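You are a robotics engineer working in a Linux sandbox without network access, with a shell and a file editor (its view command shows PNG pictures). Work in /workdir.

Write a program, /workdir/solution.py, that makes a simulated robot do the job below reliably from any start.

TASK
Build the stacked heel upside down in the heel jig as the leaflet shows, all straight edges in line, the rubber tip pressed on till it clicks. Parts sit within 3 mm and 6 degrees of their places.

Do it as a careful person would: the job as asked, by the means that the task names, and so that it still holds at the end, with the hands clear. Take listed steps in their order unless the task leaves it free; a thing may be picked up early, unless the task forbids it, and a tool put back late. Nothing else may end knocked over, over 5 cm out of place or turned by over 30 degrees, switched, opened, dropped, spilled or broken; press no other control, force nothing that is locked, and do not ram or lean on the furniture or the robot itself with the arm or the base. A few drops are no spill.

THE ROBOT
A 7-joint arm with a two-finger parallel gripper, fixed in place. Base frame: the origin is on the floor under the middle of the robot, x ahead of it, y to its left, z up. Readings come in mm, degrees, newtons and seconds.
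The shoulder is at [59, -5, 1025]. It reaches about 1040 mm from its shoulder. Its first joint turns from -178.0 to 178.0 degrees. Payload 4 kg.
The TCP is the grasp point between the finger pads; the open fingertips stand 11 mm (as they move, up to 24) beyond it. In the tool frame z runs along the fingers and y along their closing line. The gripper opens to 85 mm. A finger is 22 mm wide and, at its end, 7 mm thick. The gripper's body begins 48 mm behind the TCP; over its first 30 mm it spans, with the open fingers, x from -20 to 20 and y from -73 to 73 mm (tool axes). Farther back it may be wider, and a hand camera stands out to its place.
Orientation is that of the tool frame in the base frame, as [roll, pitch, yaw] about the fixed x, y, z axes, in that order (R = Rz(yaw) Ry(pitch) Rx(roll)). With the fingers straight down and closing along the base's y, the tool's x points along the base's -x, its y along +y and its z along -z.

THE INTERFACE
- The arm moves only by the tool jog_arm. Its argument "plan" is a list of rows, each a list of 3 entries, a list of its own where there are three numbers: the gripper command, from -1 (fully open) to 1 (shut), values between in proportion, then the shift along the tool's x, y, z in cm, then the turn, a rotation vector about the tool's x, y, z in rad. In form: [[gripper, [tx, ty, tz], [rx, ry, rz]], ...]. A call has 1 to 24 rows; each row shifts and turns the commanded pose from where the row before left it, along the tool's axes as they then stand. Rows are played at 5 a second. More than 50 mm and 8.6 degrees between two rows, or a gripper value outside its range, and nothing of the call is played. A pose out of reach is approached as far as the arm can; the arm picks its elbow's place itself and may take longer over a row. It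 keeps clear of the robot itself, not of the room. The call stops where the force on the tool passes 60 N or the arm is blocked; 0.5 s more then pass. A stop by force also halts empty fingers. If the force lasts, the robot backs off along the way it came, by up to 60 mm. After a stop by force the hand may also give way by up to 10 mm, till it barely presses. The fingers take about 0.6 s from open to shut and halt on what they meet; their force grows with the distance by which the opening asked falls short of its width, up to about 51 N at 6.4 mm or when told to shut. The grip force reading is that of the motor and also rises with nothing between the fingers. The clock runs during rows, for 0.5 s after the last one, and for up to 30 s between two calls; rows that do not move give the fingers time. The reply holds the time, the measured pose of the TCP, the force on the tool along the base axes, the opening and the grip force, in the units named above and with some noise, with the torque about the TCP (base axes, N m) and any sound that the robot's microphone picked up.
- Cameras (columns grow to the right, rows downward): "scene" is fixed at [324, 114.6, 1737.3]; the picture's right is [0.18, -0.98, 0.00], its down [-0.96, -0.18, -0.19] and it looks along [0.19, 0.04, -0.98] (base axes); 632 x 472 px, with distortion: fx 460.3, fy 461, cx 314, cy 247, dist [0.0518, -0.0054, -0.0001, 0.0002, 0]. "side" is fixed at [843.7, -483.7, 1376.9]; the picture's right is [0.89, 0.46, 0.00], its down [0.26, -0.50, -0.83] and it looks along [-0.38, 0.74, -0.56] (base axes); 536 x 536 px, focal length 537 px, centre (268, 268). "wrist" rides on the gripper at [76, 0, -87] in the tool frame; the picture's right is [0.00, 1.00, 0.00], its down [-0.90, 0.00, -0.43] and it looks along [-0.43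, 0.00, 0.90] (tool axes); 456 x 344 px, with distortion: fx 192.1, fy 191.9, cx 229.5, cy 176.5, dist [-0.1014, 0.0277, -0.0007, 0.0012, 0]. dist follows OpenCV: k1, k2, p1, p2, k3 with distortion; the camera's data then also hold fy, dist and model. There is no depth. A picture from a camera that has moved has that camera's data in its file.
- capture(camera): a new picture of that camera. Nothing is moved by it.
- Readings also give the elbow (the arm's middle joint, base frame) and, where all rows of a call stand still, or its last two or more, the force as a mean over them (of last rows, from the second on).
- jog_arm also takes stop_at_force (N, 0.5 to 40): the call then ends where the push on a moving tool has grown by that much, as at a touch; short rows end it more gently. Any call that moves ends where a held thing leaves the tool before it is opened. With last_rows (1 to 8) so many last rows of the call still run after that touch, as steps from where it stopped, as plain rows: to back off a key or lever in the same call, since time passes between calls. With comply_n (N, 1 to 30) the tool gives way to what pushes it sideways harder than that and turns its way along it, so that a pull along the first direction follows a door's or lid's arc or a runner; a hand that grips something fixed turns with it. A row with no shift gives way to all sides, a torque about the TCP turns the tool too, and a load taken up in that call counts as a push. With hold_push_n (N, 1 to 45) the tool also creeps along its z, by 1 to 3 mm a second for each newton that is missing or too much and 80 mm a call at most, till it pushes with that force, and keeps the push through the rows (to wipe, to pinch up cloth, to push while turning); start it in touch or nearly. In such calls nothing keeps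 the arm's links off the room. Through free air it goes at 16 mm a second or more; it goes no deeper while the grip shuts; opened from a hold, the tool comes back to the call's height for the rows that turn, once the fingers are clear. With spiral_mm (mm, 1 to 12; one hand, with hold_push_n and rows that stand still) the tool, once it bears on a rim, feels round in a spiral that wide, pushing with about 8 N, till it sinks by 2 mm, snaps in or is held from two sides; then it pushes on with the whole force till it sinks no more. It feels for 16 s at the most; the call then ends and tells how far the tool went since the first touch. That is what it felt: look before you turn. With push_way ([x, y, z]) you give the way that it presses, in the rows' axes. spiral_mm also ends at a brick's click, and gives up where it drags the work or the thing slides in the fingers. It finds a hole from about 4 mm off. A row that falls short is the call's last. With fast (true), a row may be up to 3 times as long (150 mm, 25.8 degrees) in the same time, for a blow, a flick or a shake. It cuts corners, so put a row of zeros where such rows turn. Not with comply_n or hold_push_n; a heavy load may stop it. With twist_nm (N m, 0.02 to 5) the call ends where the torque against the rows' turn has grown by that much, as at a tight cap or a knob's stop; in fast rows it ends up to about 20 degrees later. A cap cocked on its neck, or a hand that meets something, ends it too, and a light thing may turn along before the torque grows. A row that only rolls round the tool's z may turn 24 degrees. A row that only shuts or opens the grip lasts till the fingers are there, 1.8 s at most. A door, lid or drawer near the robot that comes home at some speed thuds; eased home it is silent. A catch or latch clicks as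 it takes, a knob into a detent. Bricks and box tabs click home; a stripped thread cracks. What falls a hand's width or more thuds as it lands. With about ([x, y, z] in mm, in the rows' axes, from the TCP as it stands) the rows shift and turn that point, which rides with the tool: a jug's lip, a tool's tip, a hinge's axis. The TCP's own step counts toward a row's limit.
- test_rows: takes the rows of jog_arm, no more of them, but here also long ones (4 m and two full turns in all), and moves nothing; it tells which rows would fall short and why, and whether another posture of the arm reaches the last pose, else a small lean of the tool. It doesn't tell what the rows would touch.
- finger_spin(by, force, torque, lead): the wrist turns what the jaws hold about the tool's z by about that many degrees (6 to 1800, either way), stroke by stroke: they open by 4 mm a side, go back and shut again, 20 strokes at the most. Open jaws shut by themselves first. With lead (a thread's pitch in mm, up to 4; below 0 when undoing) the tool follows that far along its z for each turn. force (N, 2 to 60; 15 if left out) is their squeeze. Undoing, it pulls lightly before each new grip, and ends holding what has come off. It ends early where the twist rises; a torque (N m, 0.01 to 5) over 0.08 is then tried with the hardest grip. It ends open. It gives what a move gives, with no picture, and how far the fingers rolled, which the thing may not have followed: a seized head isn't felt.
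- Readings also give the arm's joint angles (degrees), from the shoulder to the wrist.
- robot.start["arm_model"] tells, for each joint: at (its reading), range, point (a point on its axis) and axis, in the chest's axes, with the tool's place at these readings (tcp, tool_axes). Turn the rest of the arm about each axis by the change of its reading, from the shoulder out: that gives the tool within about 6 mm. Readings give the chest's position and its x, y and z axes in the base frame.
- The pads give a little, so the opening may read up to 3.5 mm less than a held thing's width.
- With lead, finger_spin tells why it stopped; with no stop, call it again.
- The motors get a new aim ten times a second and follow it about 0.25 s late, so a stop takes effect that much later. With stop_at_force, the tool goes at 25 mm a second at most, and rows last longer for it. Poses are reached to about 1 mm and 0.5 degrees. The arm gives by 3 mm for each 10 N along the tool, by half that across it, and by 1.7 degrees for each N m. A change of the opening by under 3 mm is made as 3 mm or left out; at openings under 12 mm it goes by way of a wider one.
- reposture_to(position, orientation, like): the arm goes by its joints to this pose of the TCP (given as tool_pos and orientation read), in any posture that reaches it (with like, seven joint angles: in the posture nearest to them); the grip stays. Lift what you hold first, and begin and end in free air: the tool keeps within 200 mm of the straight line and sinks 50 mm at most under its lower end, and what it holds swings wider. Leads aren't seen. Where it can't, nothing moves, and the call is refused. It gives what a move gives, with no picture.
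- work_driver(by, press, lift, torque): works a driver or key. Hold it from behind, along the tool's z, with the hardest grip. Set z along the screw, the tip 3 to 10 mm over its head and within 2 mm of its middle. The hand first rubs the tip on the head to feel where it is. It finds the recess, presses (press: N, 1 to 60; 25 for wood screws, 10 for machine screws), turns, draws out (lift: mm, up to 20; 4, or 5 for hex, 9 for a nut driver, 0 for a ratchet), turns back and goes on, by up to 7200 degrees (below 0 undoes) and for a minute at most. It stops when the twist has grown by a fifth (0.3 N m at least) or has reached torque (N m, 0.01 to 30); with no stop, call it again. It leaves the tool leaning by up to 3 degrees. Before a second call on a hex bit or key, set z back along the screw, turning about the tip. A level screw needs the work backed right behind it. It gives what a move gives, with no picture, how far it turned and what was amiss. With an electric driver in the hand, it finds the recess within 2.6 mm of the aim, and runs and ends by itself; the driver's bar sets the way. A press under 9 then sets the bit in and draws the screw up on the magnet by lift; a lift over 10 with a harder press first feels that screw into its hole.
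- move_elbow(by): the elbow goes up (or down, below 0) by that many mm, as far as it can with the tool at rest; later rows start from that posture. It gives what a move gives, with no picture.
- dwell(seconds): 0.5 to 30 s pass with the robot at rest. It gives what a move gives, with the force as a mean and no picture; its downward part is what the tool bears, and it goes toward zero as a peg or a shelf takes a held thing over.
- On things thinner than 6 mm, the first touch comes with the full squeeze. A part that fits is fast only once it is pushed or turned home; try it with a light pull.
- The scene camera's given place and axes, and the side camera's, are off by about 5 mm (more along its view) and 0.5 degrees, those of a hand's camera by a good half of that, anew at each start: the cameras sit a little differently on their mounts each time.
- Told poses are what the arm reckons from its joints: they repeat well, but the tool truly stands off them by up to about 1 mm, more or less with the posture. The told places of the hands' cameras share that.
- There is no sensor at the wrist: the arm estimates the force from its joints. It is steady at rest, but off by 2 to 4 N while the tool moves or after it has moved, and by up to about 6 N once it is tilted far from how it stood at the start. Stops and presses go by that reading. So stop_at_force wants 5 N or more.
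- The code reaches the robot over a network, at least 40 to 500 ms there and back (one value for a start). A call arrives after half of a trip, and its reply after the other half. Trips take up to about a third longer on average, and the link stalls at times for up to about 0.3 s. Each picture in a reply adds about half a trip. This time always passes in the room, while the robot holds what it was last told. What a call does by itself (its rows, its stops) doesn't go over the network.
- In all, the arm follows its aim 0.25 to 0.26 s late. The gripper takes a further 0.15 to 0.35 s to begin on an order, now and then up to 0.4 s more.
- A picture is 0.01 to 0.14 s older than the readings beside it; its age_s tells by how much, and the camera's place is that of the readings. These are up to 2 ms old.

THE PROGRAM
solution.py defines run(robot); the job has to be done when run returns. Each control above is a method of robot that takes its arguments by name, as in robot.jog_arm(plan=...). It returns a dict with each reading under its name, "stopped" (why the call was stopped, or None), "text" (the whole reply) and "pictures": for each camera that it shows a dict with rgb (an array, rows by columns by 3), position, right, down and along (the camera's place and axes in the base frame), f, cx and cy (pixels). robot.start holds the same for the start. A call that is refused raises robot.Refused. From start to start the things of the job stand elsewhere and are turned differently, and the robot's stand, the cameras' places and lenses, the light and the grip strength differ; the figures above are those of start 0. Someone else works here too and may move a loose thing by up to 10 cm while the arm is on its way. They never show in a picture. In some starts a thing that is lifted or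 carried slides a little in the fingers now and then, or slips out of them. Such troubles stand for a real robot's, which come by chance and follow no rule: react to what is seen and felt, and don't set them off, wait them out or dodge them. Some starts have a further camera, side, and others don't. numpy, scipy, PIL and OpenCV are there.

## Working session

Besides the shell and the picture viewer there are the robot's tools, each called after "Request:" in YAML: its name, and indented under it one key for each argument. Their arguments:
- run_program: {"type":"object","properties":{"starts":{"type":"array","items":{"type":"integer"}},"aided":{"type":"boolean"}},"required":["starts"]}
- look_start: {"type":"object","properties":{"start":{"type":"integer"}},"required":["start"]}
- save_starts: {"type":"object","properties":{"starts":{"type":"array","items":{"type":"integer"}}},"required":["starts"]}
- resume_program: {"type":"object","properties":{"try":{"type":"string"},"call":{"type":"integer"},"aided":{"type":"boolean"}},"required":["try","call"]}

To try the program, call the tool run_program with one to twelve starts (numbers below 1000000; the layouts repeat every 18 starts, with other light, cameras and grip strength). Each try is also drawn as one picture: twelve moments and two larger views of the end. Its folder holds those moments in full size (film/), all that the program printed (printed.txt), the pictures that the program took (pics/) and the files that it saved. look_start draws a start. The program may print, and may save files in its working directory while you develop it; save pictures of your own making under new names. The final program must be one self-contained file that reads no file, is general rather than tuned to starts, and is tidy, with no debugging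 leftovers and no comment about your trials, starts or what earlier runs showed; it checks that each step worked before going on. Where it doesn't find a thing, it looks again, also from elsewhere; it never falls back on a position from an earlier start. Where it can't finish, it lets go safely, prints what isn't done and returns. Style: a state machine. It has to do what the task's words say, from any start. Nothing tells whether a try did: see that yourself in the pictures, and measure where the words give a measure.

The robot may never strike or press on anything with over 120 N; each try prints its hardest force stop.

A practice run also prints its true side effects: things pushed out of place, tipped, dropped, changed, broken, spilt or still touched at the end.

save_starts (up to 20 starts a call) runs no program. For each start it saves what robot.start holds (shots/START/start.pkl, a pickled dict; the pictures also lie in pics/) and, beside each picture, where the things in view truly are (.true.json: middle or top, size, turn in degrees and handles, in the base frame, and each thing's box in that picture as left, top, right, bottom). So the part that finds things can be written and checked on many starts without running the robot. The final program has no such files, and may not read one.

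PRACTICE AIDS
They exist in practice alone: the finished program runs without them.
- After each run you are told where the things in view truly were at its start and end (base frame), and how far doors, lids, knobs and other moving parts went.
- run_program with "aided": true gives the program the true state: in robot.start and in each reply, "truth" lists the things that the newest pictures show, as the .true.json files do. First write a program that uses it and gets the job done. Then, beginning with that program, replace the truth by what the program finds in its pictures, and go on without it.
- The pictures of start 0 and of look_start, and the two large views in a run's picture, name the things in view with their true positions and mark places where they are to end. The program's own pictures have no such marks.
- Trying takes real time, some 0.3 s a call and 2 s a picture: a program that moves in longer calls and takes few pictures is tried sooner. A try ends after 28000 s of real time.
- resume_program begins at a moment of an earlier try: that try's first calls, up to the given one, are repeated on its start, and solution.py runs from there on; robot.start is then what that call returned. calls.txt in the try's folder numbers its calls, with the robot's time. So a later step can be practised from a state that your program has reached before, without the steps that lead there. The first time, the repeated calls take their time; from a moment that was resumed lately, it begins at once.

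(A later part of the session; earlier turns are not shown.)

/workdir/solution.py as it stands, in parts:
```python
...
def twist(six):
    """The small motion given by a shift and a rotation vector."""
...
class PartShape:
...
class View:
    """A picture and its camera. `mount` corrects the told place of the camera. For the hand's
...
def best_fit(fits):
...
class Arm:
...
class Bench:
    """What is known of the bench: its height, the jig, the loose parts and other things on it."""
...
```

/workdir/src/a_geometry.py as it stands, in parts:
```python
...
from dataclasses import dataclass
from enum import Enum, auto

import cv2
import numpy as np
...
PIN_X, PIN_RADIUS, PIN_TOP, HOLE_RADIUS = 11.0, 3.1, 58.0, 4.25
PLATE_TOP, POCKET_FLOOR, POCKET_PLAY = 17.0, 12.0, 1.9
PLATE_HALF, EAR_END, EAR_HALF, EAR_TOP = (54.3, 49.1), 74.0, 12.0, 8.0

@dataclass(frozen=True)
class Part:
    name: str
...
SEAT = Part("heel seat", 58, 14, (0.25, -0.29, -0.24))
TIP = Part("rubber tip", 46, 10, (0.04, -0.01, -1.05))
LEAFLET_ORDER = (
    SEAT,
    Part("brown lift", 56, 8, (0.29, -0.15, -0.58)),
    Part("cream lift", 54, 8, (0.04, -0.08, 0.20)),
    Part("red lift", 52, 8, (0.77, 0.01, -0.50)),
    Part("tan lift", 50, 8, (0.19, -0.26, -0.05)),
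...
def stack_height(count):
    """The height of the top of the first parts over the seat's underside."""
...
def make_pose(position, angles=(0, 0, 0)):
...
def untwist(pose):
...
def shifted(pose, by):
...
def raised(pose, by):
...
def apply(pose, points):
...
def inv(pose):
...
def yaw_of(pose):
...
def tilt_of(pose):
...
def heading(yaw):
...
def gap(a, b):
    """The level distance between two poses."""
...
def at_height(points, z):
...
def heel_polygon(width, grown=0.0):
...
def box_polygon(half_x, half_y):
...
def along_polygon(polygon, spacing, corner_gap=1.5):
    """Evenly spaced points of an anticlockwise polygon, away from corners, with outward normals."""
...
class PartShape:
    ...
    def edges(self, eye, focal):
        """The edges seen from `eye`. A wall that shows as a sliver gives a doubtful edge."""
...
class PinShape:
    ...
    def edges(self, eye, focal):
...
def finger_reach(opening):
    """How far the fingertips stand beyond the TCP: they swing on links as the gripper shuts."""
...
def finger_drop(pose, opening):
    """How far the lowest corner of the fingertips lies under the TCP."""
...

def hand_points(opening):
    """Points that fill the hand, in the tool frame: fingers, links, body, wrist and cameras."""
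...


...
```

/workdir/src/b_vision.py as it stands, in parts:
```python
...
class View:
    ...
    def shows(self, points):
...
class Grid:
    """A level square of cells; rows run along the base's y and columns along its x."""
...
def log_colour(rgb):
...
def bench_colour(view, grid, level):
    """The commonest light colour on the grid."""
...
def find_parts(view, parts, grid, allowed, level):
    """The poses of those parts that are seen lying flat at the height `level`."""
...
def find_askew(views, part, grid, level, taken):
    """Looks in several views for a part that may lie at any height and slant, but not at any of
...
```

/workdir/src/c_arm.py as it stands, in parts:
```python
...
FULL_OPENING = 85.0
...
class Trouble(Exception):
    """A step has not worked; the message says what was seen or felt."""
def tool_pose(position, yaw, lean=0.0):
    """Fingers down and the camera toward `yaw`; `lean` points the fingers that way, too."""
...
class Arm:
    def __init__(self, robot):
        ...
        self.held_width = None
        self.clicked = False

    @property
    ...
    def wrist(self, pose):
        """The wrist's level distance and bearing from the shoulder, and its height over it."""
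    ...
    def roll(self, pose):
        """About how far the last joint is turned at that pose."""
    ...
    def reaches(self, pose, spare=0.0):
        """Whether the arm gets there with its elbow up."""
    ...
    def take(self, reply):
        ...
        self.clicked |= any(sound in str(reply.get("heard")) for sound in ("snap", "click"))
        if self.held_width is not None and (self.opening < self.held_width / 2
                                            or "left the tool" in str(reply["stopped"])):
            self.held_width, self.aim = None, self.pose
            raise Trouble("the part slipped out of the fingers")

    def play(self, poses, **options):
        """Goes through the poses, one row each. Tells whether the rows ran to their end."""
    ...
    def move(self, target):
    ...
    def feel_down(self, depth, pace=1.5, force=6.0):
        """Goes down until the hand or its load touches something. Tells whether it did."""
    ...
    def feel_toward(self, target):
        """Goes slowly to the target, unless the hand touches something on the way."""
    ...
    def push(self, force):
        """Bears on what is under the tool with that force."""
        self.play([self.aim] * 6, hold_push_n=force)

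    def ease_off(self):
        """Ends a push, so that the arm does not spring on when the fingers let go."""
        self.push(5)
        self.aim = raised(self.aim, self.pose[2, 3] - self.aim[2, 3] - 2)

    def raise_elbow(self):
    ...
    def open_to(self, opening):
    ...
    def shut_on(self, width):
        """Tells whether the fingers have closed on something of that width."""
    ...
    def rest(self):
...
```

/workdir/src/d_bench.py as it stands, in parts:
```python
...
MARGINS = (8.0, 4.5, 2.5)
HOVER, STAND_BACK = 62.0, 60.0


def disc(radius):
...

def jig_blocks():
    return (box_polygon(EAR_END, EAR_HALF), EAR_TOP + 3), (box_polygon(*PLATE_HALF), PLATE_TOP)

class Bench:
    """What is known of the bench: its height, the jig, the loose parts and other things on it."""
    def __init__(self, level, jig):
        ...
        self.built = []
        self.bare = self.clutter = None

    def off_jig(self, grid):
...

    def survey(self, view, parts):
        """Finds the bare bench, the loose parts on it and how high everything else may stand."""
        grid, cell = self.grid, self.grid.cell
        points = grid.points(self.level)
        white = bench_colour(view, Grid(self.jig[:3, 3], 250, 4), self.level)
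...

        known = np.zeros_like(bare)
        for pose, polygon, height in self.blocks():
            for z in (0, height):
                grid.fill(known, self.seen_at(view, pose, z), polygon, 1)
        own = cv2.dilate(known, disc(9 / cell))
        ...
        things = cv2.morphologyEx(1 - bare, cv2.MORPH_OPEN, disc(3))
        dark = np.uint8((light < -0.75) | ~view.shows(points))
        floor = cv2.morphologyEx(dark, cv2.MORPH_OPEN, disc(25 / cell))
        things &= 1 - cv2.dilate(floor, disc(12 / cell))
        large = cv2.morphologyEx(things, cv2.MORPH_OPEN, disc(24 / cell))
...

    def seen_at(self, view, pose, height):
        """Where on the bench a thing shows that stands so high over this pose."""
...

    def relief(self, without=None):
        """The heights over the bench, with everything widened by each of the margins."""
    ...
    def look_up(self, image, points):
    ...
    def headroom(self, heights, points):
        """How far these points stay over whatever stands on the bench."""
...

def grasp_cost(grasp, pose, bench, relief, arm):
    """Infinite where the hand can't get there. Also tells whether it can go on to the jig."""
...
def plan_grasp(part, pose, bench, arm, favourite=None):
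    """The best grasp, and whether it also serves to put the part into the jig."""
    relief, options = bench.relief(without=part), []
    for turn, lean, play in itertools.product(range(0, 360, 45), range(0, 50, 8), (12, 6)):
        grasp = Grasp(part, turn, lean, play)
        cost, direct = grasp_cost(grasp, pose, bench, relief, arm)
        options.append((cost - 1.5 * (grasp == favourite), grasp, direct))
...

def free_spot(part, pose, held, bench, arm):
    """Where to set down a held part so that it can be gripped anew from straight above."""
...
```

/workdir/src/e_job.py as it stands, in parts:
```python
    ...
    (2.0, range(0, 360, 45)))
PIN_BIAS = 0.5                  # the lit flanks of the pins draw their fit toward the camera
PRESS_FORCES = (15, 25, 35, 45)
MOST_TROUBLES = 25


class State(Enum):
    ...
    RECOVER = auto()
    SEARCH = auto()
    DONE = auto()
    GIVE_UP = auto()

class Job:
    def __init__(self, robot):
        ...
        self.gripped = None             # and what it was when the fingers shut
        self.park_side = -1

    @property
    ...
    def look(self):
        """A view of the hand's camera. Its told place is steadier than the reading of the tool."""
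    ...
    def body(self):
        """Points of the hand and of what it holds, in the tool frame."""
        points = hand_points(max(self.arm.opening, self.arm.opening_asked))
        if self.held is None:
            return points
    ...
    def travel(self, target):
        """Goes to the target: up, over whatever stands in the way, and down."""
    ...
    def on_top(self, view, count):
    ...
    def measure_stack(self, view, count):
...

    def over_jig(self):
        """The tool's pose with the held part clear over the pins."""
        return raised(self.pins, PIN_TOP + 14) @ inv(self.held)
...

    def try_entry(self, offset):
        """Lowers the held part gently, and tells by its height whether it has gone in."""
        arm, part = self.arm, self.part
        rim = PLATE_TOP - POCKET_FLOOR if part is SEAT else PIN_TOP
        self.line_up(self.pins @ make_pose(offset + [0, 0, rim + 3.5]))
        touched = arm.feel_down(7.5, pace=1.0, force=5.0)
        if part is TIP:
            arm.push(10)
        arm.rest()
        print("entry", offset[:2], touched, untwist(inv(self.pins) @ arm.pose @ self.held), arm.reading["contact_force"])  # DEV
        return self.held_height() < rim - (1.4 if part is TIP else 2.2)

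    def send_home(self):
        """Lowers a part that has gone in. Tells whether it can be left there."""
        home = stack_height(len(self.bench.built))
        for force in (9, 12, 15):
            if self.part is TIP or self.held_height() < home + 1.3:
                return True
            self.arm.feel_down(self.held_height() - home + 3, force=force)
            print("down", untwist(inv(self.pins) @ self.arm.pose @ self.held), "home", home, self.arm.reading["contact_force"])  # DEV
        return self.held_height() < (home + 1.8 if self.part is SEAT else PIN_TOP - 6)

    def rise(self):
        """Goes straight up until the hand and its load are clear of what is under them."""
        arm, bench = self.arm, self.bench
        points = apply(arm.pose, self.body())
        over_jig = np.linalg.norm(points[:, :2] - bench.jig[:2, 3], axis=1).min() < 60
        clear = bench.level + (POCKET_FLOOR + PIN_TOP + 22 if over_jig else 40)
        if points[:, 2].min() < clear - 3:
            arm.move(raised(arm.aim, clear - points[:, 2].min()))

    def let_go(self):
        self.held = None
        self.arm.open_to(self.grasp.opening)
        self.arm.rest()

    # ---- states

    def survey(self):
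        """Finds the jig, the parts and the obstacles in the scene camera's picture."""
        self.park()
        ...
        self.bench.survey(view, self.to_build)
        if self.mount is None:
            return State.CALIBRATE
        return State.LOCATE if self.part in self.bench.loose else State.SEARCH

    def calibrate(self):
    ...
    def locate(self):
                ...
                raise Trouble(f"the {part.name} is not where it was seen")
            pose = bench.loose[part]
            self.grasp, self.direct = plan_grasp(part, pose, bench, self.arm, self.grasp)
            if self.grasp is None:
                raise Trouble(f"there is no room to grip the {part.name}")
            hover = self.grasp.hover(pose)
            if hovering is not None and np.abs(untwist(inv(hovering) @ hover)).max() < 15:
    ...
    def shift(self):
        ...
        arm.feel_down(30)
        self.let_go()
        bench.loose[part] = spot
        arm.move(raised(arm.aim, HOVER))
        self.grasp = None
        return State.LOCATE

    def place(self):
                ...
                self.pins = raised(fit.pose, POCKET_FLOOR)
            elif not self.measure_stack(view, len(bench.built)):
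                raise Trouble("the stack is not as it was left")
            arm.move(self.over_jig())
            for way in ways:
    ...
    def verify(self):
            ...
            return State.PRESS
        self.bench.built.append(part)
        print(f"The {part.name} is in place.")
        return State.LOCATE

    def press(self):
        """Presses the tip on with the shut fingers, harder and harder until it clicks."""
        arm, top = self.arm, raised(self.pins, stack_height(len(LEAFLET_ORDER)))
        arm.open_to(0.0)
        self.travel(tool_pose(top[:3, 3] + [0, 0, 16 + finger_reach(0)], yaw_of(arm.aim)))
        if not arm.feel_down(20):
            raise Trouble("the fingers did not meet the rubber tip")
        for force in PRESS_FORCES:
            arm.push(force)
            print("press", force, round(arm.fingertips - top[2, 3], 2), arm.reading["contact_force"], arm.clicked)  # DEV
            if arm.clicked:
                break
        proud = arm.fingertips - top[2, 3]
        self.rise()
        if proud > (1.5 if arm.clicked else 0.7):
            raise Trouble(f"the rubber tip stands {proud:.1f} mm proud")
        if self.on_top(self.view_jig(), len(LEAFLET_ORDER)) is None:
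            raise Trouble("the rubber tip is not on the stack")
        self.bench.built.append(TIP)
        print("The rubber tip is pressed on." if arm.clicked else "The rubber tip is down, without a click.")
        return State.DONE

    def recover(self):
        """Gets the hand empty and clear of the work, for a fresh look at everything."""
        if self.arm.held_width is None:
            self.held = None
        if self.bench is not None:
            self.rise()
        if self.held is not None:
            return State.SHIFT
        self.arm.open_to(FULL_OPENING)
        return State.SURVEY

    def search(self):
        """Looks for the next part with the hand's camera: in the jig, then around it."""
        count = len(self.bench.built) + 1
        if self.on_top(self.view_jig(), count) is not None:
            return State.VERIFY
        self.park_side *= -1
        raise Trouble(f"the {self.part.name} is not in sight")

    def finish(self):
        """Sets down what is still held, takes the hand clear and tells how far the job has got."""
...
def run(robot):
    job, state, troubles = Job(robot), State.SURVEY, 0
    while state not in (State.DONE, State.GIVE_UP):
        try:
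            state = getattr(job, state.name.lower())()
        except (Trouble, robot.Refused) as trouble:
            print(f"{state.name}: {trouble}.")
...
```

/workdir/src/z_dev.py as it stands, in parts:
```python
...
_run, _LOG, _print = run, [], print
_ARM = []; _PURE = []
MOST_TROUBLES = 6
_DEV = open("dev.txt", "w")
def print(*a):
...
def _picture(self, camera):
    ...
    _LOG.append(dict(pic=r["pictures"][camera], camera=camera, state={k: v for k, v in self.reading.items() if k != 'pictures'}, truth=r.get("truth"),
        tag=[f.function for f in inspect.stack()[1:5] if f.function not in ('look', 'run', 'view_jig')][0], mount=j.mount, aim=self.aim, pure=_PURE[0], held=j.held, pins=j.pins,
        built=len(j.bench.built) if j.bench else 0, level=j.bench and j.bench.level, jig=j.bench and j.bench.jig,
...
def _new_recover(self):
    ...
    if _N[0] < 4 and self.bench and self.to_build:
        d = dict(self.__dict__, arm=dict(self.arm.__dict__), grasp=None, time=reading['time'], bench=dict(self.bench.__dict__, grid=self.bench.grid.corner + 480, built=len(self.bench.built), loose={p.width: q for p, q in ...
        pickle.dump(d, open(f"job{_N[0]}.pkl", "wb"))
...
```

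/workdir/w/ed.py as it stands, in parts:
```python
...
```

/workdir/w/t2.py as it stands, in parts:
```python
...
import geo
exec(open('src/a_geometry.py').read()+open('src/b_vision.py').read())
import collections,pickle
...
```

```bash
cd /workdir && cp -r src w/src_bak1 && cat > w/x.py <<'EOF'
exec(open('w/ed.py').read())
sub('a_geometry.py', "from enum import Enum, auto\n", "from enum import Enum, auto\nfrom functools import lru_cache\n",
 "def hand_points(opening):", "@lru_cache(maxsize=64)\ndef hand_points(opening):")
sub('c_arm.py',
 "(self.opening < self.held_width / 2\n", "(self.opening < self.held_width - 12\n")

# ---- bench
sub('d_bench.py',
 "HOVER, STAND_BACK = 62.0, 60.0\n", "HOVER, STAND_BACK, APPROACH = 62.0, 60.0, 30.0\n",
 "        self.bare = self.clutter = None\n", "        self.scene = self.bare = self.clutter = None\n")
cut('d_bench.py', "    def survey(self, view, parts):", "        known = np.zeros_like(bare)", '''    def plain_top(self):
        """Where the scene camera shows the bare top of the bench, and how light each cell is."""
        view, points = self.scene, self.grid.points(self.level)
        white = bench_colour(view, Grid(self.jig[:3, 3], 250, 4), self.level)
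        colours = cv2.GaussianBlur(log_colour(view.colours(points)) - white, (0, 0), 1.2)
        light = np.where(view.shows(points), colours[..., 2], -5)
        smooth = cv2.morphologyEx(light, cv2.MORPH_GRADIENT, disc(2)) < 0.11
        plain = (np.abs(colours[..., :2]) < 0.04).all(2) & (np.abs(light + 0.2) < 0.4) & smooth
        labels = ndimage.label(cv2.morphologyEx(np.uint8(plain), cv2.MORPH_OPEN, disc(2)))[0]
        near_jig = np.linalg.norm(self.grid.xy - self.jig[:2, 3], axis=2) < 130
        largest = np.bincount(labels[near_jig], minlength=2)[1:].argmax() + 1
        return np.uint8(labels == largest), light

    def survey(self, view, parts):
        """Finds the loose parts and the obstacles in a view of the scene camera."""
        self.scene, cell, coarse = view, self.grid.cell, Grid(self.jig[:3, 3], 480, 2.5)
        top = cv2.morphologyEx(self.plain_top()[0], cv2.MORPH_CLOSE, disc(50 / cell))
        allowed = (self.look_up(cv2.dilate(top, disc(30 / cell)), coarse.xy) > 0) & self.off_jig(coarse)
        self.loose.update(find_parts(view, parts, coarse, allowed, self.level))
        self.map_clutter()

    def map_clutter(self):
        """Reckons how high the things may stand that are no part of the job."""
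        view, grid, cell = self.scene, self.grid, self.grid.cell
        bare, light = self.plain_top()
''')
sub('d_bench.py',
 "        dark = np.uint8((light < -0.75) | ~view.shows(points))\n        floor = cv2.morphologyEx(dark, cv2.MORPH_OPEN, disc(25 / cell))\n",
 "        floor = cv2.morphologyEx(np.uint8(light < -0.75), cv2.MORPH_OPEN, disc(25 / cell))\n",
 "        view, grid, cell = self.scene, self.grid, self.grid.cell\n", "        grid, cell = self.grid, self.grid.cell\n",
 "self.seen_at(view, pose, z)", "self.seen_at(pose, z)")
cut('d_bench.py', "    def seen_at(self, view, pose, height):", "    def relief(", '''    def seen_at(self, pose, height):
        """Where on the bench the scene camera shows a thing that stands so high at this pose."""
        eye = self.scene.eye
        return shifted(pose, (pose[:3, 3] - eye) * height / (eye[2] - self.level - height))

    def blocks(self, without=None):
        """The pose, outline and height of the things of the job."""
        blocks = [(self.jig, box_polygon(EAR_END, EAR_HALF), EAR_TOP + 3),
                  (self.jig, box_polygon(*PLATE_HALF), PLATE_TOP)]
        pins = box_polygon(PIN_X + PIN_RADIUS, PIN_RADIUS)
        for part, pose in self.loose.items():
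            if part is not without:
                outline = heel_polygon(part.width)
                top = apply(pose, at_height(outline, part.height))[:, 2].max()
                blocks.append((pose, outline, top - self.level))
                if part is SEAT:
                    blocks.append((pose, pins, pose[2, 3] + PIN_TOP - self.level))
        if self.built:
            blocks.append((self.jig, heel_polygon(SEAT.width), POCKET_FLOOR + stack_height(len(self.built))))
            blocks.append((self.jig, pins, POCKET_FLOOR + PIN_TOP))
        return sorted(blocks, key=lambda block: block[2])

''')
cut('d_bench.py', "def jig_blocks():", "class Bench:", "")
cut('d_bench.py', "@dataclass(frozen=True)\nclass Grasp:", "def grasp_cost(", '''@lru_cache(maxsize=None)
def span(part, turn):
    """The middle and the width of the part between pads that are turned so far against it."""
    rim = along_polygon(heel_polygon(part.width), 0.5, corner_gap=0)[0]
    along, across = heading(turn)[:2], heading(turn + 90)[:2]
    reach = rim @ across
    contacts = [rim[np.abs(reach - end) < 0.4].mean(0) for end in (reach.min(), reach.max())]
    middle = along * np.mean(contacts @ along) + across * (reach.min() + reach.max()) / 2
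    return middle, np.ptp(reach)


@dataclass(frozen=True)
class Grasp:
    """A way to hold a part by its edges."""
    part: Part
    turn: float                     # of the tool against the part
    lean: float
    play: float                     # by how much the fingers open wider than the part
    clear: float                    # how far the fingertips stay over the part's underside
    ahead: float = 0.0              # how far off the middle they take it

    @property
    def width(self):
        return span(self.part, self.turn)[1]

    @property
    def opening(self):
        return min(self.width + self.play, FULL_OPENING)

    def tool(self, pose):
        """The tool's pose on a part at `pose`."""
        middle, width = span(self.part, self.turn)
        tool = tool_pose([*middle, 0], self.turn, self.lean)
        tool[:2, 3] += tool[:2, 0] * (np.clip(self.lean / 5, -6, 6) + self.ahead)
        tool[:2, 3] -= tool[:2, 2] * finger_reach(width)
        return pose @ raised(tool, self.clear + finger_drop(tool, width))

    def hover(self, pose):
        return raised(self.tool(pose), HOVER)


def drawn_back(tool, by):
    return shifted(tool, -by * tool[:3, 2])


''')
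sub('d_bench.py',
 '''    """The best grasp, and whether it also serves to put the part into the jig."""''',
 '''    """The best grasp on a part that lies flat on the bench, and whether it also serves to put the
    part into the jig. For that, the seat is held above the pocket's rim."""''',
 "        grasp = Grasp(part, turn, lean, play)\n",
 "        clear = PLATE_TOP - POCKET_FLOOR + 2 if part is SEAT and not lean else 0.8\n        grasp = Grasp(part, turn, lean, play, clear)\n",
 "def free_spot(", '''def plan_rescue(part, pose, bench, arm, failed):
    """The best grasp on a part that lies askew or on something, unlike those that have failed."""
    relief, best = bench.relief(without=part), (np.inf, None)
    for choice in itertools.product(range(0, 360, 45), range(-24, 50, 8), (15, 8),
                                    (0.8, 0.3 * part.height, 0.55 * part.height), (0, -7, 7)):
        grasp = Grasp(part, *choice)
        tool = grasp.tool(pose)
        path = [drawn_back(tool, back) for back in (0, APPROACH / 2, APPROACH)]
        slant = 180 - tilt_of(tool)
        cost = ({90: 0, 0: 0.8}.get(grasp.turn % 180, 4) + (15 - grasp.play) / 4 + slant / 10
                + abs(grasp.lean) / 10 + 6 * grasp.clear / part.height + abs(grasp.ahead) / 5
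                + max(0, abs(arm.roll(tool)) - 120) / 50
                + 6 * sum(np.abs(untwist(inv(each) @ tool)).max() < 20 for each in failed))
        if cost < best[0] and slant < 55 and all(arm.reaches(each, 4) for each in (*path, raised(tool, 80))):
            points = np.vstack([apply(tool, hand_points(grasp.width)),
                                *(apply(each, hand_points(grasp.opening)) for each in path)])
            clear = [bench.headroom(heights, points) > -0.5 for heights in relief]
            if any(clear) and points[:, 2].min() > bench.level - 0.5:
                best = min(best, (cost + (0, 1.5, 4)[clear.index(True)], grasp), key=lambda each: each[0])
    return best[1]


def free_spot(''')

# ---- job
sub('e_job.py',
 "PIN_BIAS = 0.5  ", "SEARCH_VIEWS = ((-70, 0), (-10, -65), (-10, 65))    # the tool's shifts from the place searched\nPIN_BIAS = 0.55 ",
 "MOST_TROUBLES = 25\n", "MOST_TROUBLES, MOST_STEPS = 25, 220\n",
 "    SEARCH = auto()\n", "    SEARCH = auto()\n    RETRIEVE = auto()\n",
 "        self.park_side = -1\n", "        self.last_place = None          # where the next part was last known to be\n        self.failed_grasps = []\n        self.park_side = -1\n",
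 "        points = hand_points(max(self.arm.opening, self.arm.opening_asked))\n", "        points = hand_points(round(max(self.arm.opening, self.arm.opening_asked)))\n")
cut('e_job.py', "    def over_jig(self):", "    def over_jig(self):\n" if False else '''        """The tool's pose with the held part clear''', '''    def look_around(self, place):
        """Views of a place from three sides, from over whatever may lie there."""
        arm, bench, views = self.arm, self.bench, []
        bearing, heights = arm.wrist(make_pose(place))[1], bench.relief()[0]
        for ahead, aside in SEARCH_VIEWS:
            for nudge in sorted(range(-300, 301, 20), key=abs):
                target = tool_pose([*place[:2], bench.level + 115], bearing) @ make_pose((ahead + nudge, aside, 0))
                target = raised(target, max(0, 15 - bench.headroom(heights, apply(target, self.body()))))
                if arm.reaches(target, 6):
                    self.travel(target)
                    views.append(self.look())
                    break
        return views

    def likely_places(self):
        """Where to search for the next part, the likeliest places first."""
        bench, places = self.bench, []
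        sweep = [bench.jig @ make_pose((x, y, 0)) for x in (0, -200, 200) for y in (-110, 110)]
        for pose in (bench.loose.get(self.part), self.last_place, bench.jig, *sweep):
            if pose is not None and all(gap(pose, other) > 60 for other in places):
                places.append(pose)
        return [pose[:3, 3] for pose in places]

    def over_jig(self):
''')
cut('e_job.py', "    def try_entry(self, offset):", "    def let_go(self):", '''    def try_entry(self, offset):
        """Lowers the held part gently, and tells by its height whether it has gone in."""
        arm, part = self.arm, self.part
        rim = PLATE_TOP - POCKET_FLOOR if part is SEAT else PIN_TOP
        self.line_up(self.pins @ make_pose(offset + [0, 0, rim + 3.5]))
        touched = arm.feel_down(11 if part is SEAT else 9, pace=1.0, force=5.0)
        if part is TIP:
            arm.clicked = False
            arm.push(10)
        arm.rest()
        print("entry", offset[:2], touched, untwist(inv(self.pins) @ arm.pose @ self.held), arm.reading["contact_force"])  # DEV
        return self.held_height() < rim - {SEAT: 2.6, TIP: 1.0}.get(part, 3.5)

    def send_home(self):
        """Lowers a part that has gone in, or presses the tip on. Tells whether it can be left."""
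        arm, home = self.arm, stack_height(len(self.bench.built))
        if self.part is TIP:
            self.press_till_click()
            return arm.clicked or self.held_height() < home + 1
        for force in (9, 12, 15):
            if self.held_height() < home + 1.3:
                return True
            arm.feel_down(self.held_height() - home + 3, force=force)
            print("down", untwist(inv(self.pins) @ self.arm.pose @ self.held), "home", home, self.arm.reading["contact_force"])  # DEV
        return self.held_height() < (home + 1.8 if self.part is SEAT else PIN_TOP - 8)

    def press_till_click(self):
        for force in PRESS_FORCES:
            if not self.arm.clicked:
                self.arm.push(force)
                print("press", force, round(self.arm.fingertips - self.pins[2, 3], 2), self.arm.reading["contact_force"], self.arm.clicked)  # DEV

    def rise(self):
        """Goes straight up until the hand and its load are clear of what is under them."""
        arm, bench = self.arm, self.bench
        arm.ease_off()
        points = apply(arm.pose, self.body())
        over_jig = np.linalg.norm(points[:, :2] - bench.jig[:2, 3], axis=1).min() < 80
        clear = bench.level + (POCKET_FLOOR + PIN_TOP + 22 if over_jig else 40)
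        if points[:, 2].min() < clear - 3:
            arm.move(raised(arm.aim, clear - points[:, 2].min()))

''')
sub('e_job.py', "    def let_go(self):\n        self.held = None\n", "    def let_go(self):\n        self.arm.ease_off()\n        self.held = None\n",
 '''        return State.LOCATE if self.part in self.bench.loose else State.SEARCH
''', '''        return State.SEARCH
''',
 '''        if self.mount is None:
            return State.CALIBRATE
        return State.SEARCH
''', '''        return State.CALIBRATE if self.mount is None else State.SEARCH
''',
 "            pose = bench.loose[part]\n            self.grasp, self.direct = plan_grasp(part, pose, bench, self.arm, self.grasp)\n            if self.grasp is None:\n                raise Trouble(f\"there is no room to grip the {part.name}\")\n",
 "            pose = self.last_place = bench.loose[part]\n            self.grasp, self.direct = plan_grasp(part, pose, bench, self.arm, self.grasp)\n            if self.grasp is None:\n                return State.RETRIEVE\n",
 '''            elif not self.measure_stack(view, len(bench.built)):
                raise Trouble("the stack is not as it was left")
''', '''            else:
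                self.measure_stack(view, len(bench.built))
''',
 "                    self.let_go()\n                    self.rise()\n                    return State.VERIFY\n",
 "                    self.let_go()\n                    self.rise()\n                    self.last_place = bench.jig\n                    return State.VERIFY\n                arm.ease_off()\n",
 "        self.bench.built.append(part)\n        print(f\"The {part.name} is in place.\")\n", "        self.bench.built.append(part)\n        self.last_place, self.failed_grasps = None, []\n        print(f\"The {part.name} is in place.\")\n")
cut('e_job.py', "    def press(self):", "    def finish(self):", '''    def press(self):
        """Feels with the shut fingers whether the tip is down, and presses it on if it is not."""
        arm, top = self.arm, raised(self.pins, stack_height(len(LEAFLET_ORDER)))
        arm.open_to(0.0)
        self.travel(tool_pose(top[:3, 3] + [0, 0, 16 + finger_reach(0)], yaw_of(arm.aim)))
        if not arm.feel_down(20):
            raise Trouble("the fingers did not meet the rubber tip")
        arm.push(10)
        self.press_till_click()
        proud = arm.fingertips - top[2, 3]
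        print("proud", round(proud, 2), arm.clicked)  # DEV
        self.rise()
        fit = self.on_top(self.view_jig(), len(LEAFLET_ORDER))
        if fit is None:
            raise Trouble("the rubber tip is not on the stack")
        if proud > (2.0 if arm.clicked else 0.7):
            print(f"The rubber tip stands {proud:.1f} mm proud and is taken off again.")
            self.bench.loose[TIP] = raised(fit.pose, proud)
            return State.RETRIEVE
        self.bench.built.append(TIP)
        print("The rubber tip is pressed on." if arm.clicked else "The rubber tip is down, without a click.")
        return State.DONE

    def recover(self):
        """Gets the hand empty and clear of the work, for a fresh look at everything."""
        arm = self.arm
        arm.rest()
        if self.held is not None and arm.held_width is None:
            self.last_place = arm.pose @ self.held
            self.bench.loose.pop(self.part, None)
            self.let_go()
        if self.bench is not None:
            self.rise()
        if self.held is not None:
            return State.SHIFT
        arm.open_to(FULL_OPENING)
        return State.SURVEY

    def search(self):
        """Finds out with the hand's camera where and how the next part lies."""
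        bench, part = self.bench, self.part
        home = raised(self.pins, stack_height(len(bench.built)))
        taken = [apply(pose, other.core) for other, pose in bench.loose.items() if other is not part]
        taken += [apply(raised(self.pins, stack_height(count)), other.core)
                  for count, other in enumerate(bench.built)]
        for place in self.likely_places():
            views = self.look_around(place)
            fit = find_askew(views, part, Grid(place, 120, 2), bench.level, taken)
            print("search", place, round(fit.support, 2), None if fit.pose is None else untwist(fit.pose))  # DEV
            if fit.support > 0.55:
                break
        else:
            self.park_side *= -1
            raise Trouble(f"the {part.name} is not in sight")
        pose, bench.loose[part] = fit.pose, fit.pose
        off = untwist(inv(home) @ pose)
        if np.abs(off[:2]).max() < 3 and abs(off[2]) < (6 if part is TIP else 2.5) and np.abs(off[3:]).max() < 5:
            del bench.loose[part]
            return State.VERIFY
        bench.map_clutter()
        if tilt_of(pose) < 4 and apply(pose, part.middle)[2] < bench.level + 3:
            bench.loose[part] = make_pose([*pose[:2, 3], bench.level], (0, 0, yaw_of(pose)))
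            return State.LOCATE
        return State.RETRIEVE

    def retrieve(self):
        """Takes up a part that lies askew or on top of something."""
        arm, part = self.arm, self.part
        pose = self.last_place = self.bench.loose[part]
        grasp = self.grasp = plan_rescue(part, pose, self.bench, arm, self.failed_grasps)
        if grasp is None:
            raise Trouble(f"there is no room to grip the {part.name}")
        print("rescue", grasp)  # DEV
        tool = grasp.tool(pose)
        self.failed_grasps.append(tool)
        arm.open_to(grasp.opening)
        self.travel(drawn_back(tool, APPROACH))
        arm.feel_toward(tool)
        arm.rest()
        short = np.linalg.norm(arm.pose[:3, 3] - tool[:3, 3])
        print("short", round(short, 1))  # DEV
        if short > 3.5 or not arm.shut_on(grasp.width):
            arm.open_to(grasp.opening)
            arm.move(drawn_back(tool, APPROACH))
            raise Trouble(f"the fingers did not get hold of the {part.name}")
        self.held = inv(arm.pose) @ pose
        self.rise()
        return State.SHIFT

''')
sub('e_job.py', "    job, state, troubles = Job(robot), State.SURVEY, 0\n    while state not in (State.DONE, State.GIVE_UP):\n        try:",
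 "    job, state, troubles = Job(robot), State.SURVEY, 0\n    for _ in range(MOST_STEPS):\n        if state in (State.DONE, State.GIVE_UP):\n            break\n        try:")
sub('c_arm.py', '''        self.play([self.aim] * 6, hold_push_n=force)
''', '''        self.pushing = True
        self.play([self.aim] * 6, hold_push_n=force)
''', '''        self.push(5)
        self.aim = raised(self.aim, self.pose[2, 3] - self.aim[2, 3] - 2)
''', '''        if self.pushing:
            self.push(5)
            self.aim, self.pushing = raised(self.aim, self.pose[2, 3] - self.aim[2, 3] - 2), False
''', "        self.clicked = False\n", "        self.pushing = self.clicked = False\n",
 "            self.held_width, self.aim = None, self.pose\n", "            self.held_width, self.aim, self.pushing = None, self.pose, False\n")
EOF
python w/x.py && ./build.sh && python -c "
exec(open('w/lib.py').read()); print('ok')"
```

```text
1700 solution.py
ok
```

```bash
cd /workdir && cat > w/x.py <<'EOF'
exec(open('w/ed.py').read())
sub('e_job.py', "            fit = find_askew(views, part, Grid(place, 120, 2), bench.level, taken)\n",
"            fit = find_askew(views, part, Grid(place, 120, 2), bench.level, taken) if views else best_fit([])\n")
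EOF
python w/x.py
cat > w/drop.py <<'EOF'

# dev only: lets each part fall once near the jig, to practise the recovery
MOST_TROUBLES = 16
_LIMIT[0] = 2600
_place, _DROPPED = Job.place, set()
def _drop_place(self):
    part, arm = self.part, self.arm
    if part in _DROPPED: return _place(self)
    _DROPPED.add(part)
    rng = np.random.default_rng(int(abs(sum(arm.robot.start["joint angles"])) * 10) + int(part.width) + int(arm.robot.start["pictures"]["scene"]["rgb"].sum() % 1000))
    self.bench.loose.pop(part, None)
    r, a = rng.choice([3, 8, 15, 25, 40, 55, 65]), rng.uniform(0, 360)
    target = shifted(self.over_jig(), r * heading(a) + [0, 0, rng.uniform(-4, 4)])
    target = target @ twist([0, 0, 0, 0, rng.uniform(-10, 10), rng.uniform(-8, 8)])
    if not arm.reaches(target): target = self.over_jig()
    self.travel(target)
    print("DROP", part.name, r, round(a))
    arm.open_to(self.grasp.opening); arm.rest()
    raise Trouble(f"dropped {part.name} on purpose")
Job.place = _drop_place
EOF
python - <<'EOF'
s=open('/workdir/src/z_dev.py').read()
s=s.replace("_ARM = []; _PURE = []","_ARM = []; _PURE = []; _LIMIT = [1300]").replace("> 1100","> _LIMIT[0]").replace("MOST_TROUBLES = 6","MOST_TROUBLES = 8")
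s=s.replace("('look', 'run', 'view_jig')","('look', 'run', 'view_jig')")
s=s.replace("d = dict(self.__dict__, arm=dict(self.arm.__dict__), grasp=None, time=reading['time'], bench=dict(self.bench.__dict__, grid=","d = dict(self.__dict__, arm=dict(self.arm.__dict__), grasp=None, time=reading['time'], bench=dict(self.bench.__dict__, scene=None, grid=")
open('/workdir/src/z_dev.py','w').write(s)
EOF
cat > build.sh <<'EOF'
#!/bin/bash
cd /workdir
if [ "$1" = final ]; then cat src/[a-y]_*.py | grep -v '# DEV$' > solution.py; else cat src/*.py ${1:+w/$1.py} > solution.py; fi
python -c "import ast;ast.parse(open('solution.py').read())" && wc -l solution.py
EOF
cat > w/t7.py <<'EOF'
exec(open('w/lib.py').read())
L=load('016_start10'); V=views(L); e=L[14]; v=V(14)
print(truth(e,58))
t=time.time(); fit=find_askew([v],SEAT,Grid(e['jig'][:3,3],120,2),e['level'],[]); print(time.time()-t, fit.support, None if fit.pose is None else (untwist(fit.pose),tilt_of(fit.pose)))
b=Bench(e['level'],e['jig']); t=time.time(); b.survey(View(L[13]['pic']),LEAFLET_ORDER); print(time.time()-t,{p.name:q[:3,3] for p,q in b.loose.items()})
t=time.time(); b.map_clutter(); print(time.time()-t)
st=pickle.load(open(glob.glob('shots/10/start.pkl')[0],'rb'))
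class R: start=st
arm=Arm(R)
t=time.time(); print(plan_rescue(SEAT,fit.pose,b,arm,[]),time.time()-t)
sheet([draw(v,[(PartShape(SEAT),fit.pose)],2)],1)
EOF
python w/t7.py
```

```text
{'name': 'heel seat', 'centre': [549.0, 365.0, 785.0], 'size': [58.0, 60.0, 58.0], 'yaw': -46.0, 'tilt': 8, 'foot_top_z': [752.0, 818.0]}
1.2542543411254883 0.9043478260869565 (array([547.17, 363.46, 756.46,   1.24,   0.02, -45.86]), np.float64(1.2115757047797802))
5.285228252410889 {'brown lift': array([548.68, 498.96, 739.64]), 'cream lift': array([599.67, 421.52, 739.64]), 'red lift': array([687.29, 367.57, 739.64]), 'tan lift': array([254.19, 473.08, 739.64]), 'blue lift': array([568.19, 196.75, 739.64]), 'rubber tip': array([789.81, 173.64, 739.64])}
0.2087419033050537
Grasp(part=Part(name='heel seat', width=58, height=14, colour=(0.25, -0.29, -0.24)), turn=90, lean=0, play=15, clear=0.8, ahead=0) 0.11055350303649902
```

View /workdir/w/a.png

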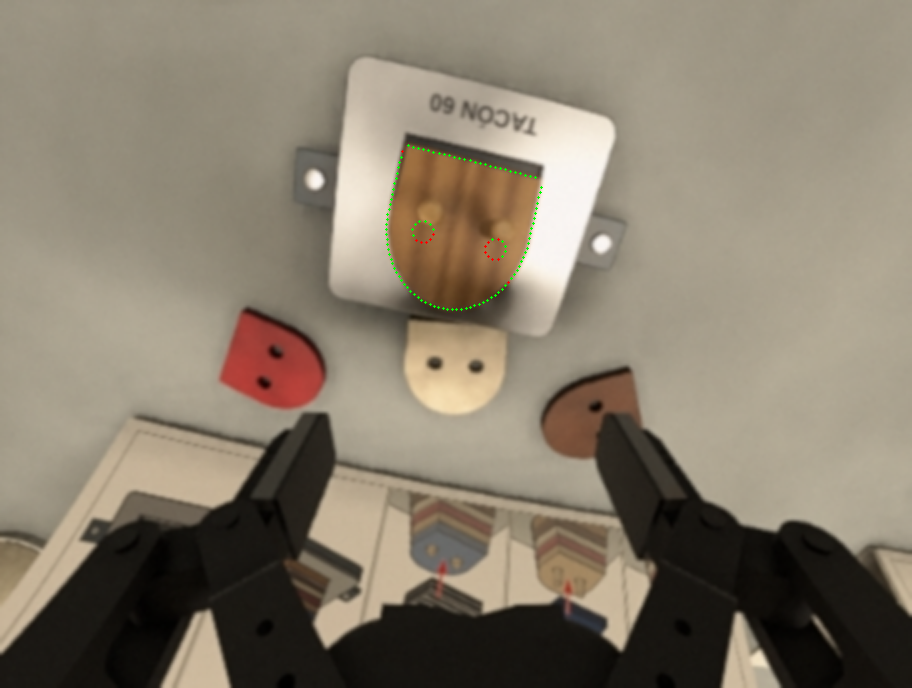

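```bash
cd /workdir && ./build.sh drop
```

```text
1720 solution.py
```

Request:
run_program:
  starts: [0,5,11,12]
  aided: true

```text
start 0: the program ran to its end; ended at 1625 s after 1208 calls; force stops 0; side effects: none; picture: runs/018_start0/film.png
truly, at the start (base frame, mm): heel seat middle [362.0, 278.0, 769.0], turned -5.0 degrees; heel lift middle [770.0, 224.0, 744.0], turned 130.0 degrees; heel lift middle [448.0, 183.0, 744.0], turned 66.0 degrees; heel lift middle [539.0, 138.0, 744.0], turned 128.0 degrees; heel lift middle [581.0, 49.0, 744.0], turned 113.0 degrees; heel lift middle [665.0, 123.0, 744.0], turned -148.0 degrees; rubber heel tip middle [741.0, 82.0, 745.0], turned 45.0 degrees
truly, at the end (base frame, mm): heel seat middle [603.0, 193.0, 777.0], turned -46.0 degrees; heel lift middle [770.0, 224.0, 744.0], turned 130.0 degrees; heel lift middle [448.0, 183.0, 744.0], turned 66.0 degrees; heel lift middle [539.0, 138.0, 744.0], turned 128.0 degrees; heel lift middle [581.0, 49.0, 744.0], turned 113.0 degrees; heel lift middle [665.0, 123.0, 744.0], turned -148.0 degrees; rubber heel tip middle [741.0, 82.0, 745.0], turned 45.0 degrees; letter a type middle [269.0, 453.0, 752.0], turned 135.0 degrees; letter t type middle [311.0, 410.0, 752.0], turned -35.0 degrees; letter u type middle [311.0, 495.0, 752.0], turned -130.0 degrees; type chase middle [185.0, 624.0, 760.0], turned -45.0 degrees
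[76 p10] PLACE: dropped heel seat on purpose.
[162 p32] SEARCH: the heel seat is not in sight.
[270 p57] SEARCH: the heel seat is not in sight.
[371 p82] SEARCH: the heel seat is not in sight.
[474 p107] SEARCH: the heel seat is not in sight.
[578 p132] SEARCH: the heel seat is not in sight.
[684 p157] SEARCH: the heel seat is not in sight.
[789 p182] SEARCH: the heel seat is not in sight.
[896 p207] SEARCH: the heel seat is not in sight.
[998 p232] SEARCH: the heel seat is not in sight.
[1104 p257] SEARCH: the heel seat is not in sight.
[1208 p282] SEARCH: the heel seat is not in sight.
[1308 p307] SEARCH: the heel seat is not in sight.
[1412 p332] SEARCH: the heel seat is not in sight.
[1512 p357] SEARCH: the heel seat is not in sight.
[1618 p382] SEARCH: the heel seat is not in sight.
[1625 p382] Not done: heel seat, brown lift, cream lift, red lift, tan lift, blue lift, rubber tip

start 5: the program ran to its end; ended at 864 s after 637 calls; force stops 0; side effects: none; picture: runs/018_start5/film.png
truly, at the start (base frame, mm): heel seat middle [490.0, 355.0, 769.0], turned -52.0 degrees; heel lift middle [706.0, 6.0, 744.0], turned 141.0 degrees; heel lift middle [355.0, 145.0, 744.0], turned 73.0 degrees; heel lift middle [578.0, 220.0, 744.0], turned -179.0 degrees; heel lift middle [295.0, 385.0, 744.0], turned -135.0 degrees; heel lift middle [401.0, 404.0, 744.0], turned 138.0 degrees; rubber heel tip middle [515.0, 69.0, 745.0], turned -102.0 degrees; letter t type middle [170.0, 410.0, 752.0], turned -35.0 degrees; letter s type middle [212.0, 453.0, 752.0], turned -40.0 degrees; letter a type middle [127.0, 453.0, 752.0], turned 135.0 degrees; letter u type middle [170.0, 495.0, 752.0], turned -130.0 degrees; letter r type middle [255.0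, 495.0, 752.0], turned 131.0 degrees; letter e type middle [212.0, 537.0, 752.0], turned 45.0 degrees; thumb nut middle [269.0, 566.0, 747.0], turned -135.0 degrees; type chase middle [44.0, 624.0, 760.0], turned -45.0 degrees; locking bar middle [133.0, 713.0, 744.0], turned -45.0 degrees
truly, at the end (base frame, mm): heel seat middle [479.0, 224.0, 781.0], turned -45.0 degrees; heel lift middle [479.0, 223.0, 770.0], turned -45.0 degrees; heel lift middle [478.0, 222.0, 778.0], turned 135.0 degrees; heel lift middle [477.0, 222.0, 786.0], turned 134.0 degrees; heel lift middle [477.0, 221.0, 794.0], turned -45.0 degrees; heel lift middle [476.0, 220.0, 802.0], turned -45.0 degrees; rubber heel tip middle [475.0, 220.0, 812.0], turned -45.0 degrees
[85 p10] PLACE: dropped heel seat on purpose.
[197 p23] PLACE: dropped brown lift on purpose.
[311 p36] PLACE: dropped cream lift on purpose.
[405 p49] PLACE: dropped red lift on purpose.
[508 p63] PLACE: the part slipped out of the fingers.
[605 p76] PLACE: dropped blue lift on purpose.
[757 p98] PLACE: dropped rubber tip on purpose.
[858 p110] The rubber tip is pressed on.
[864 p110] The heel is built.

start 11: the program ran to its end; ended at 964 s after 617 calls; force stops 0; side effects: none; picture: runs/018_start11/film.png
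truly, at the start (base frame, mm): heel seat middle [453.0, 496.0, 769.0], turned -35.0 degrees; heel lift middle [560.0, 55.0, 744.0], turned -98.0 degrees; heel lift middle [357.0, 240.0, 744.0], turned 7.0 degrees; heel lift middle [871.0, 10.0, 744.0], turned -59.0 degrees; heel lift middle [678.0, 233.0, 744.0], turned 105.0 degrees; heel lift middle [484.0, 336.0, 744.0], turned -159.0 degrees; rubber heel tip middle [674.0, -100.0, 745.0], turned -145.0 degrees; letter t type middle [240.0, 410.0, 752.0], turned -35.0 degrees; letter a type middle [198.0, 453.0, 752.0], turned 135.0 degrees; letter s type middle [283.0, 453.0, 752.0], turned -40.0 degrees; letter u type middle [240.0, 495.0, 752.0], turned -130.0 degrees; letter r type middle [325.0, 495.0, 752.0], turned 131.0 degrees; letter e type middle [283.0, 537.0, 752.0], turned 45.0 degrees; thumb nut middle [339.0, 566.0, 747.0], turned -135.0 degrees; type chase middle [115.0, 624.0, 760.0], turned -45.0 degrees
truly, at the end (base frame, mm): heel seat middle [550.0, 224.0, 781.0], turned -45.0 degrees; heel lift middle [549.0, 224.0, 770.0], turned 135.0 degrees; heel lift middle [548.0, 223.0, 778.0], turned 137.0 degrees; heel lift middle [548.0, 222.0, 786.0], turned -45.0 degrees; heel lift middle [547.0, 221.0, 794.0], turned -44.0 degrees; heel lift middle [546.0, 220.0, 802.0], turned -44.0 degrees; rubber heel tip middle [546.0, 220.0, 813.0], turned -46.0 degrees
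[93 p10] PLACE: dropped heel seat on purpose.
[217 p23] PLACE: dropped brown lift on purpose.
[344 p36] PLACE: dropped cream lift on purpose.
[520 p55] PLACE: dropped red lift on purpose.
[624 p68] PLACE: dropped tan lift on purpose.
[732 p81] PLACE: dropped blue lift on purpose.
[840 p94] PLACE: dropped rubber tip on purpose.
[956 p106] The rubber tip is pressed on.
[964 p106] The heel is built.

start 12: the program crashed; ended at 2612 s after 1711 calls; force stops 0; side effects: none; picture: runs/018_start12/film.png
truly, at the start (base frame, mm): heel seat middle [594.0, 144.0, 769.0], turned 170.0 degrees; heel lift middle [505.0, 102.0, 744.0], turned -60.0 degrees; heel lift middle [466.0, 405.0, 744.0], turned 62.0 degrees; heel lift middle [449.0, 200.0, 744.0], turned -131.0 degrees; heel lift middle [288.0, 333.0, 744.0], turned 96.0 degrees; heel lift middle [785.0, 243.0, 744.0], turned -10.0 degrees; rubber heel tip middle [699.0, 6.0, 745.0], turned 156.0 degrees
truly, at the end (base frame, mm): heel seat middle [514.0, 259.0, 781.0], turned -47.0 degrees; heel lift middle [514.0, 259.0, 770.0], turned 133.0 degrees; heel lift middle [513.0, 258.0, 778.0], turned -47.0 degrees; heel lift middle [512.0, 257.0, 786.0], turned -46.0 degrees; heel lift middle [511.0, 256.0, 794.0], turned -47.0 degrees; heel lift middle [511.0, 256.0, 802.0], turned 134.0 degrees; rubber heel tip middle [450.0, 134.0, 745.0], turned 124.0 degrees; letter t type middle [205.0, 446.0, 752.0], turned -35.0 degrees; letter s type middle [247.0, 488.0, 752.0], turned -40.0 degrees; leaflet middle [665.0, 510.0, 873.0], turned -45.0 degrees; letter r type middle [290.0, 530.0, 752.0], turned 131.0 degrees
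[104 p10] PLACE: dropped heel seat on purpose.
[216 p32] SEARCH: the heel seat is not in sight.
[326 p54] SEARCH: the heel seat is not in sight.
[439 p76] SEARCH: the heel seat is not in sight.
[589 p92] PLACE: dropped brown lift on purpose.
[710 p105] PLACE: dropped cream lift on purpose.
[847 p118] PLACE: dropped red lift on purpose.
[979 p132] PLACE: dropped tan lift on purpose.
[1121 p148] PLACE: dropped blue lift on purpose.
[1235 p161] PLACE: dropped rubber tip on purpose.
[1616 p200] PLACE: the rubber tip does not go in.
[1937 p230] PLACE: the rubber tip does not go in.
[2266 p262] PLACE: the rubber tip does not go in.
[2597 p295] PLACE: the rubber tip does not go in.
too long
```

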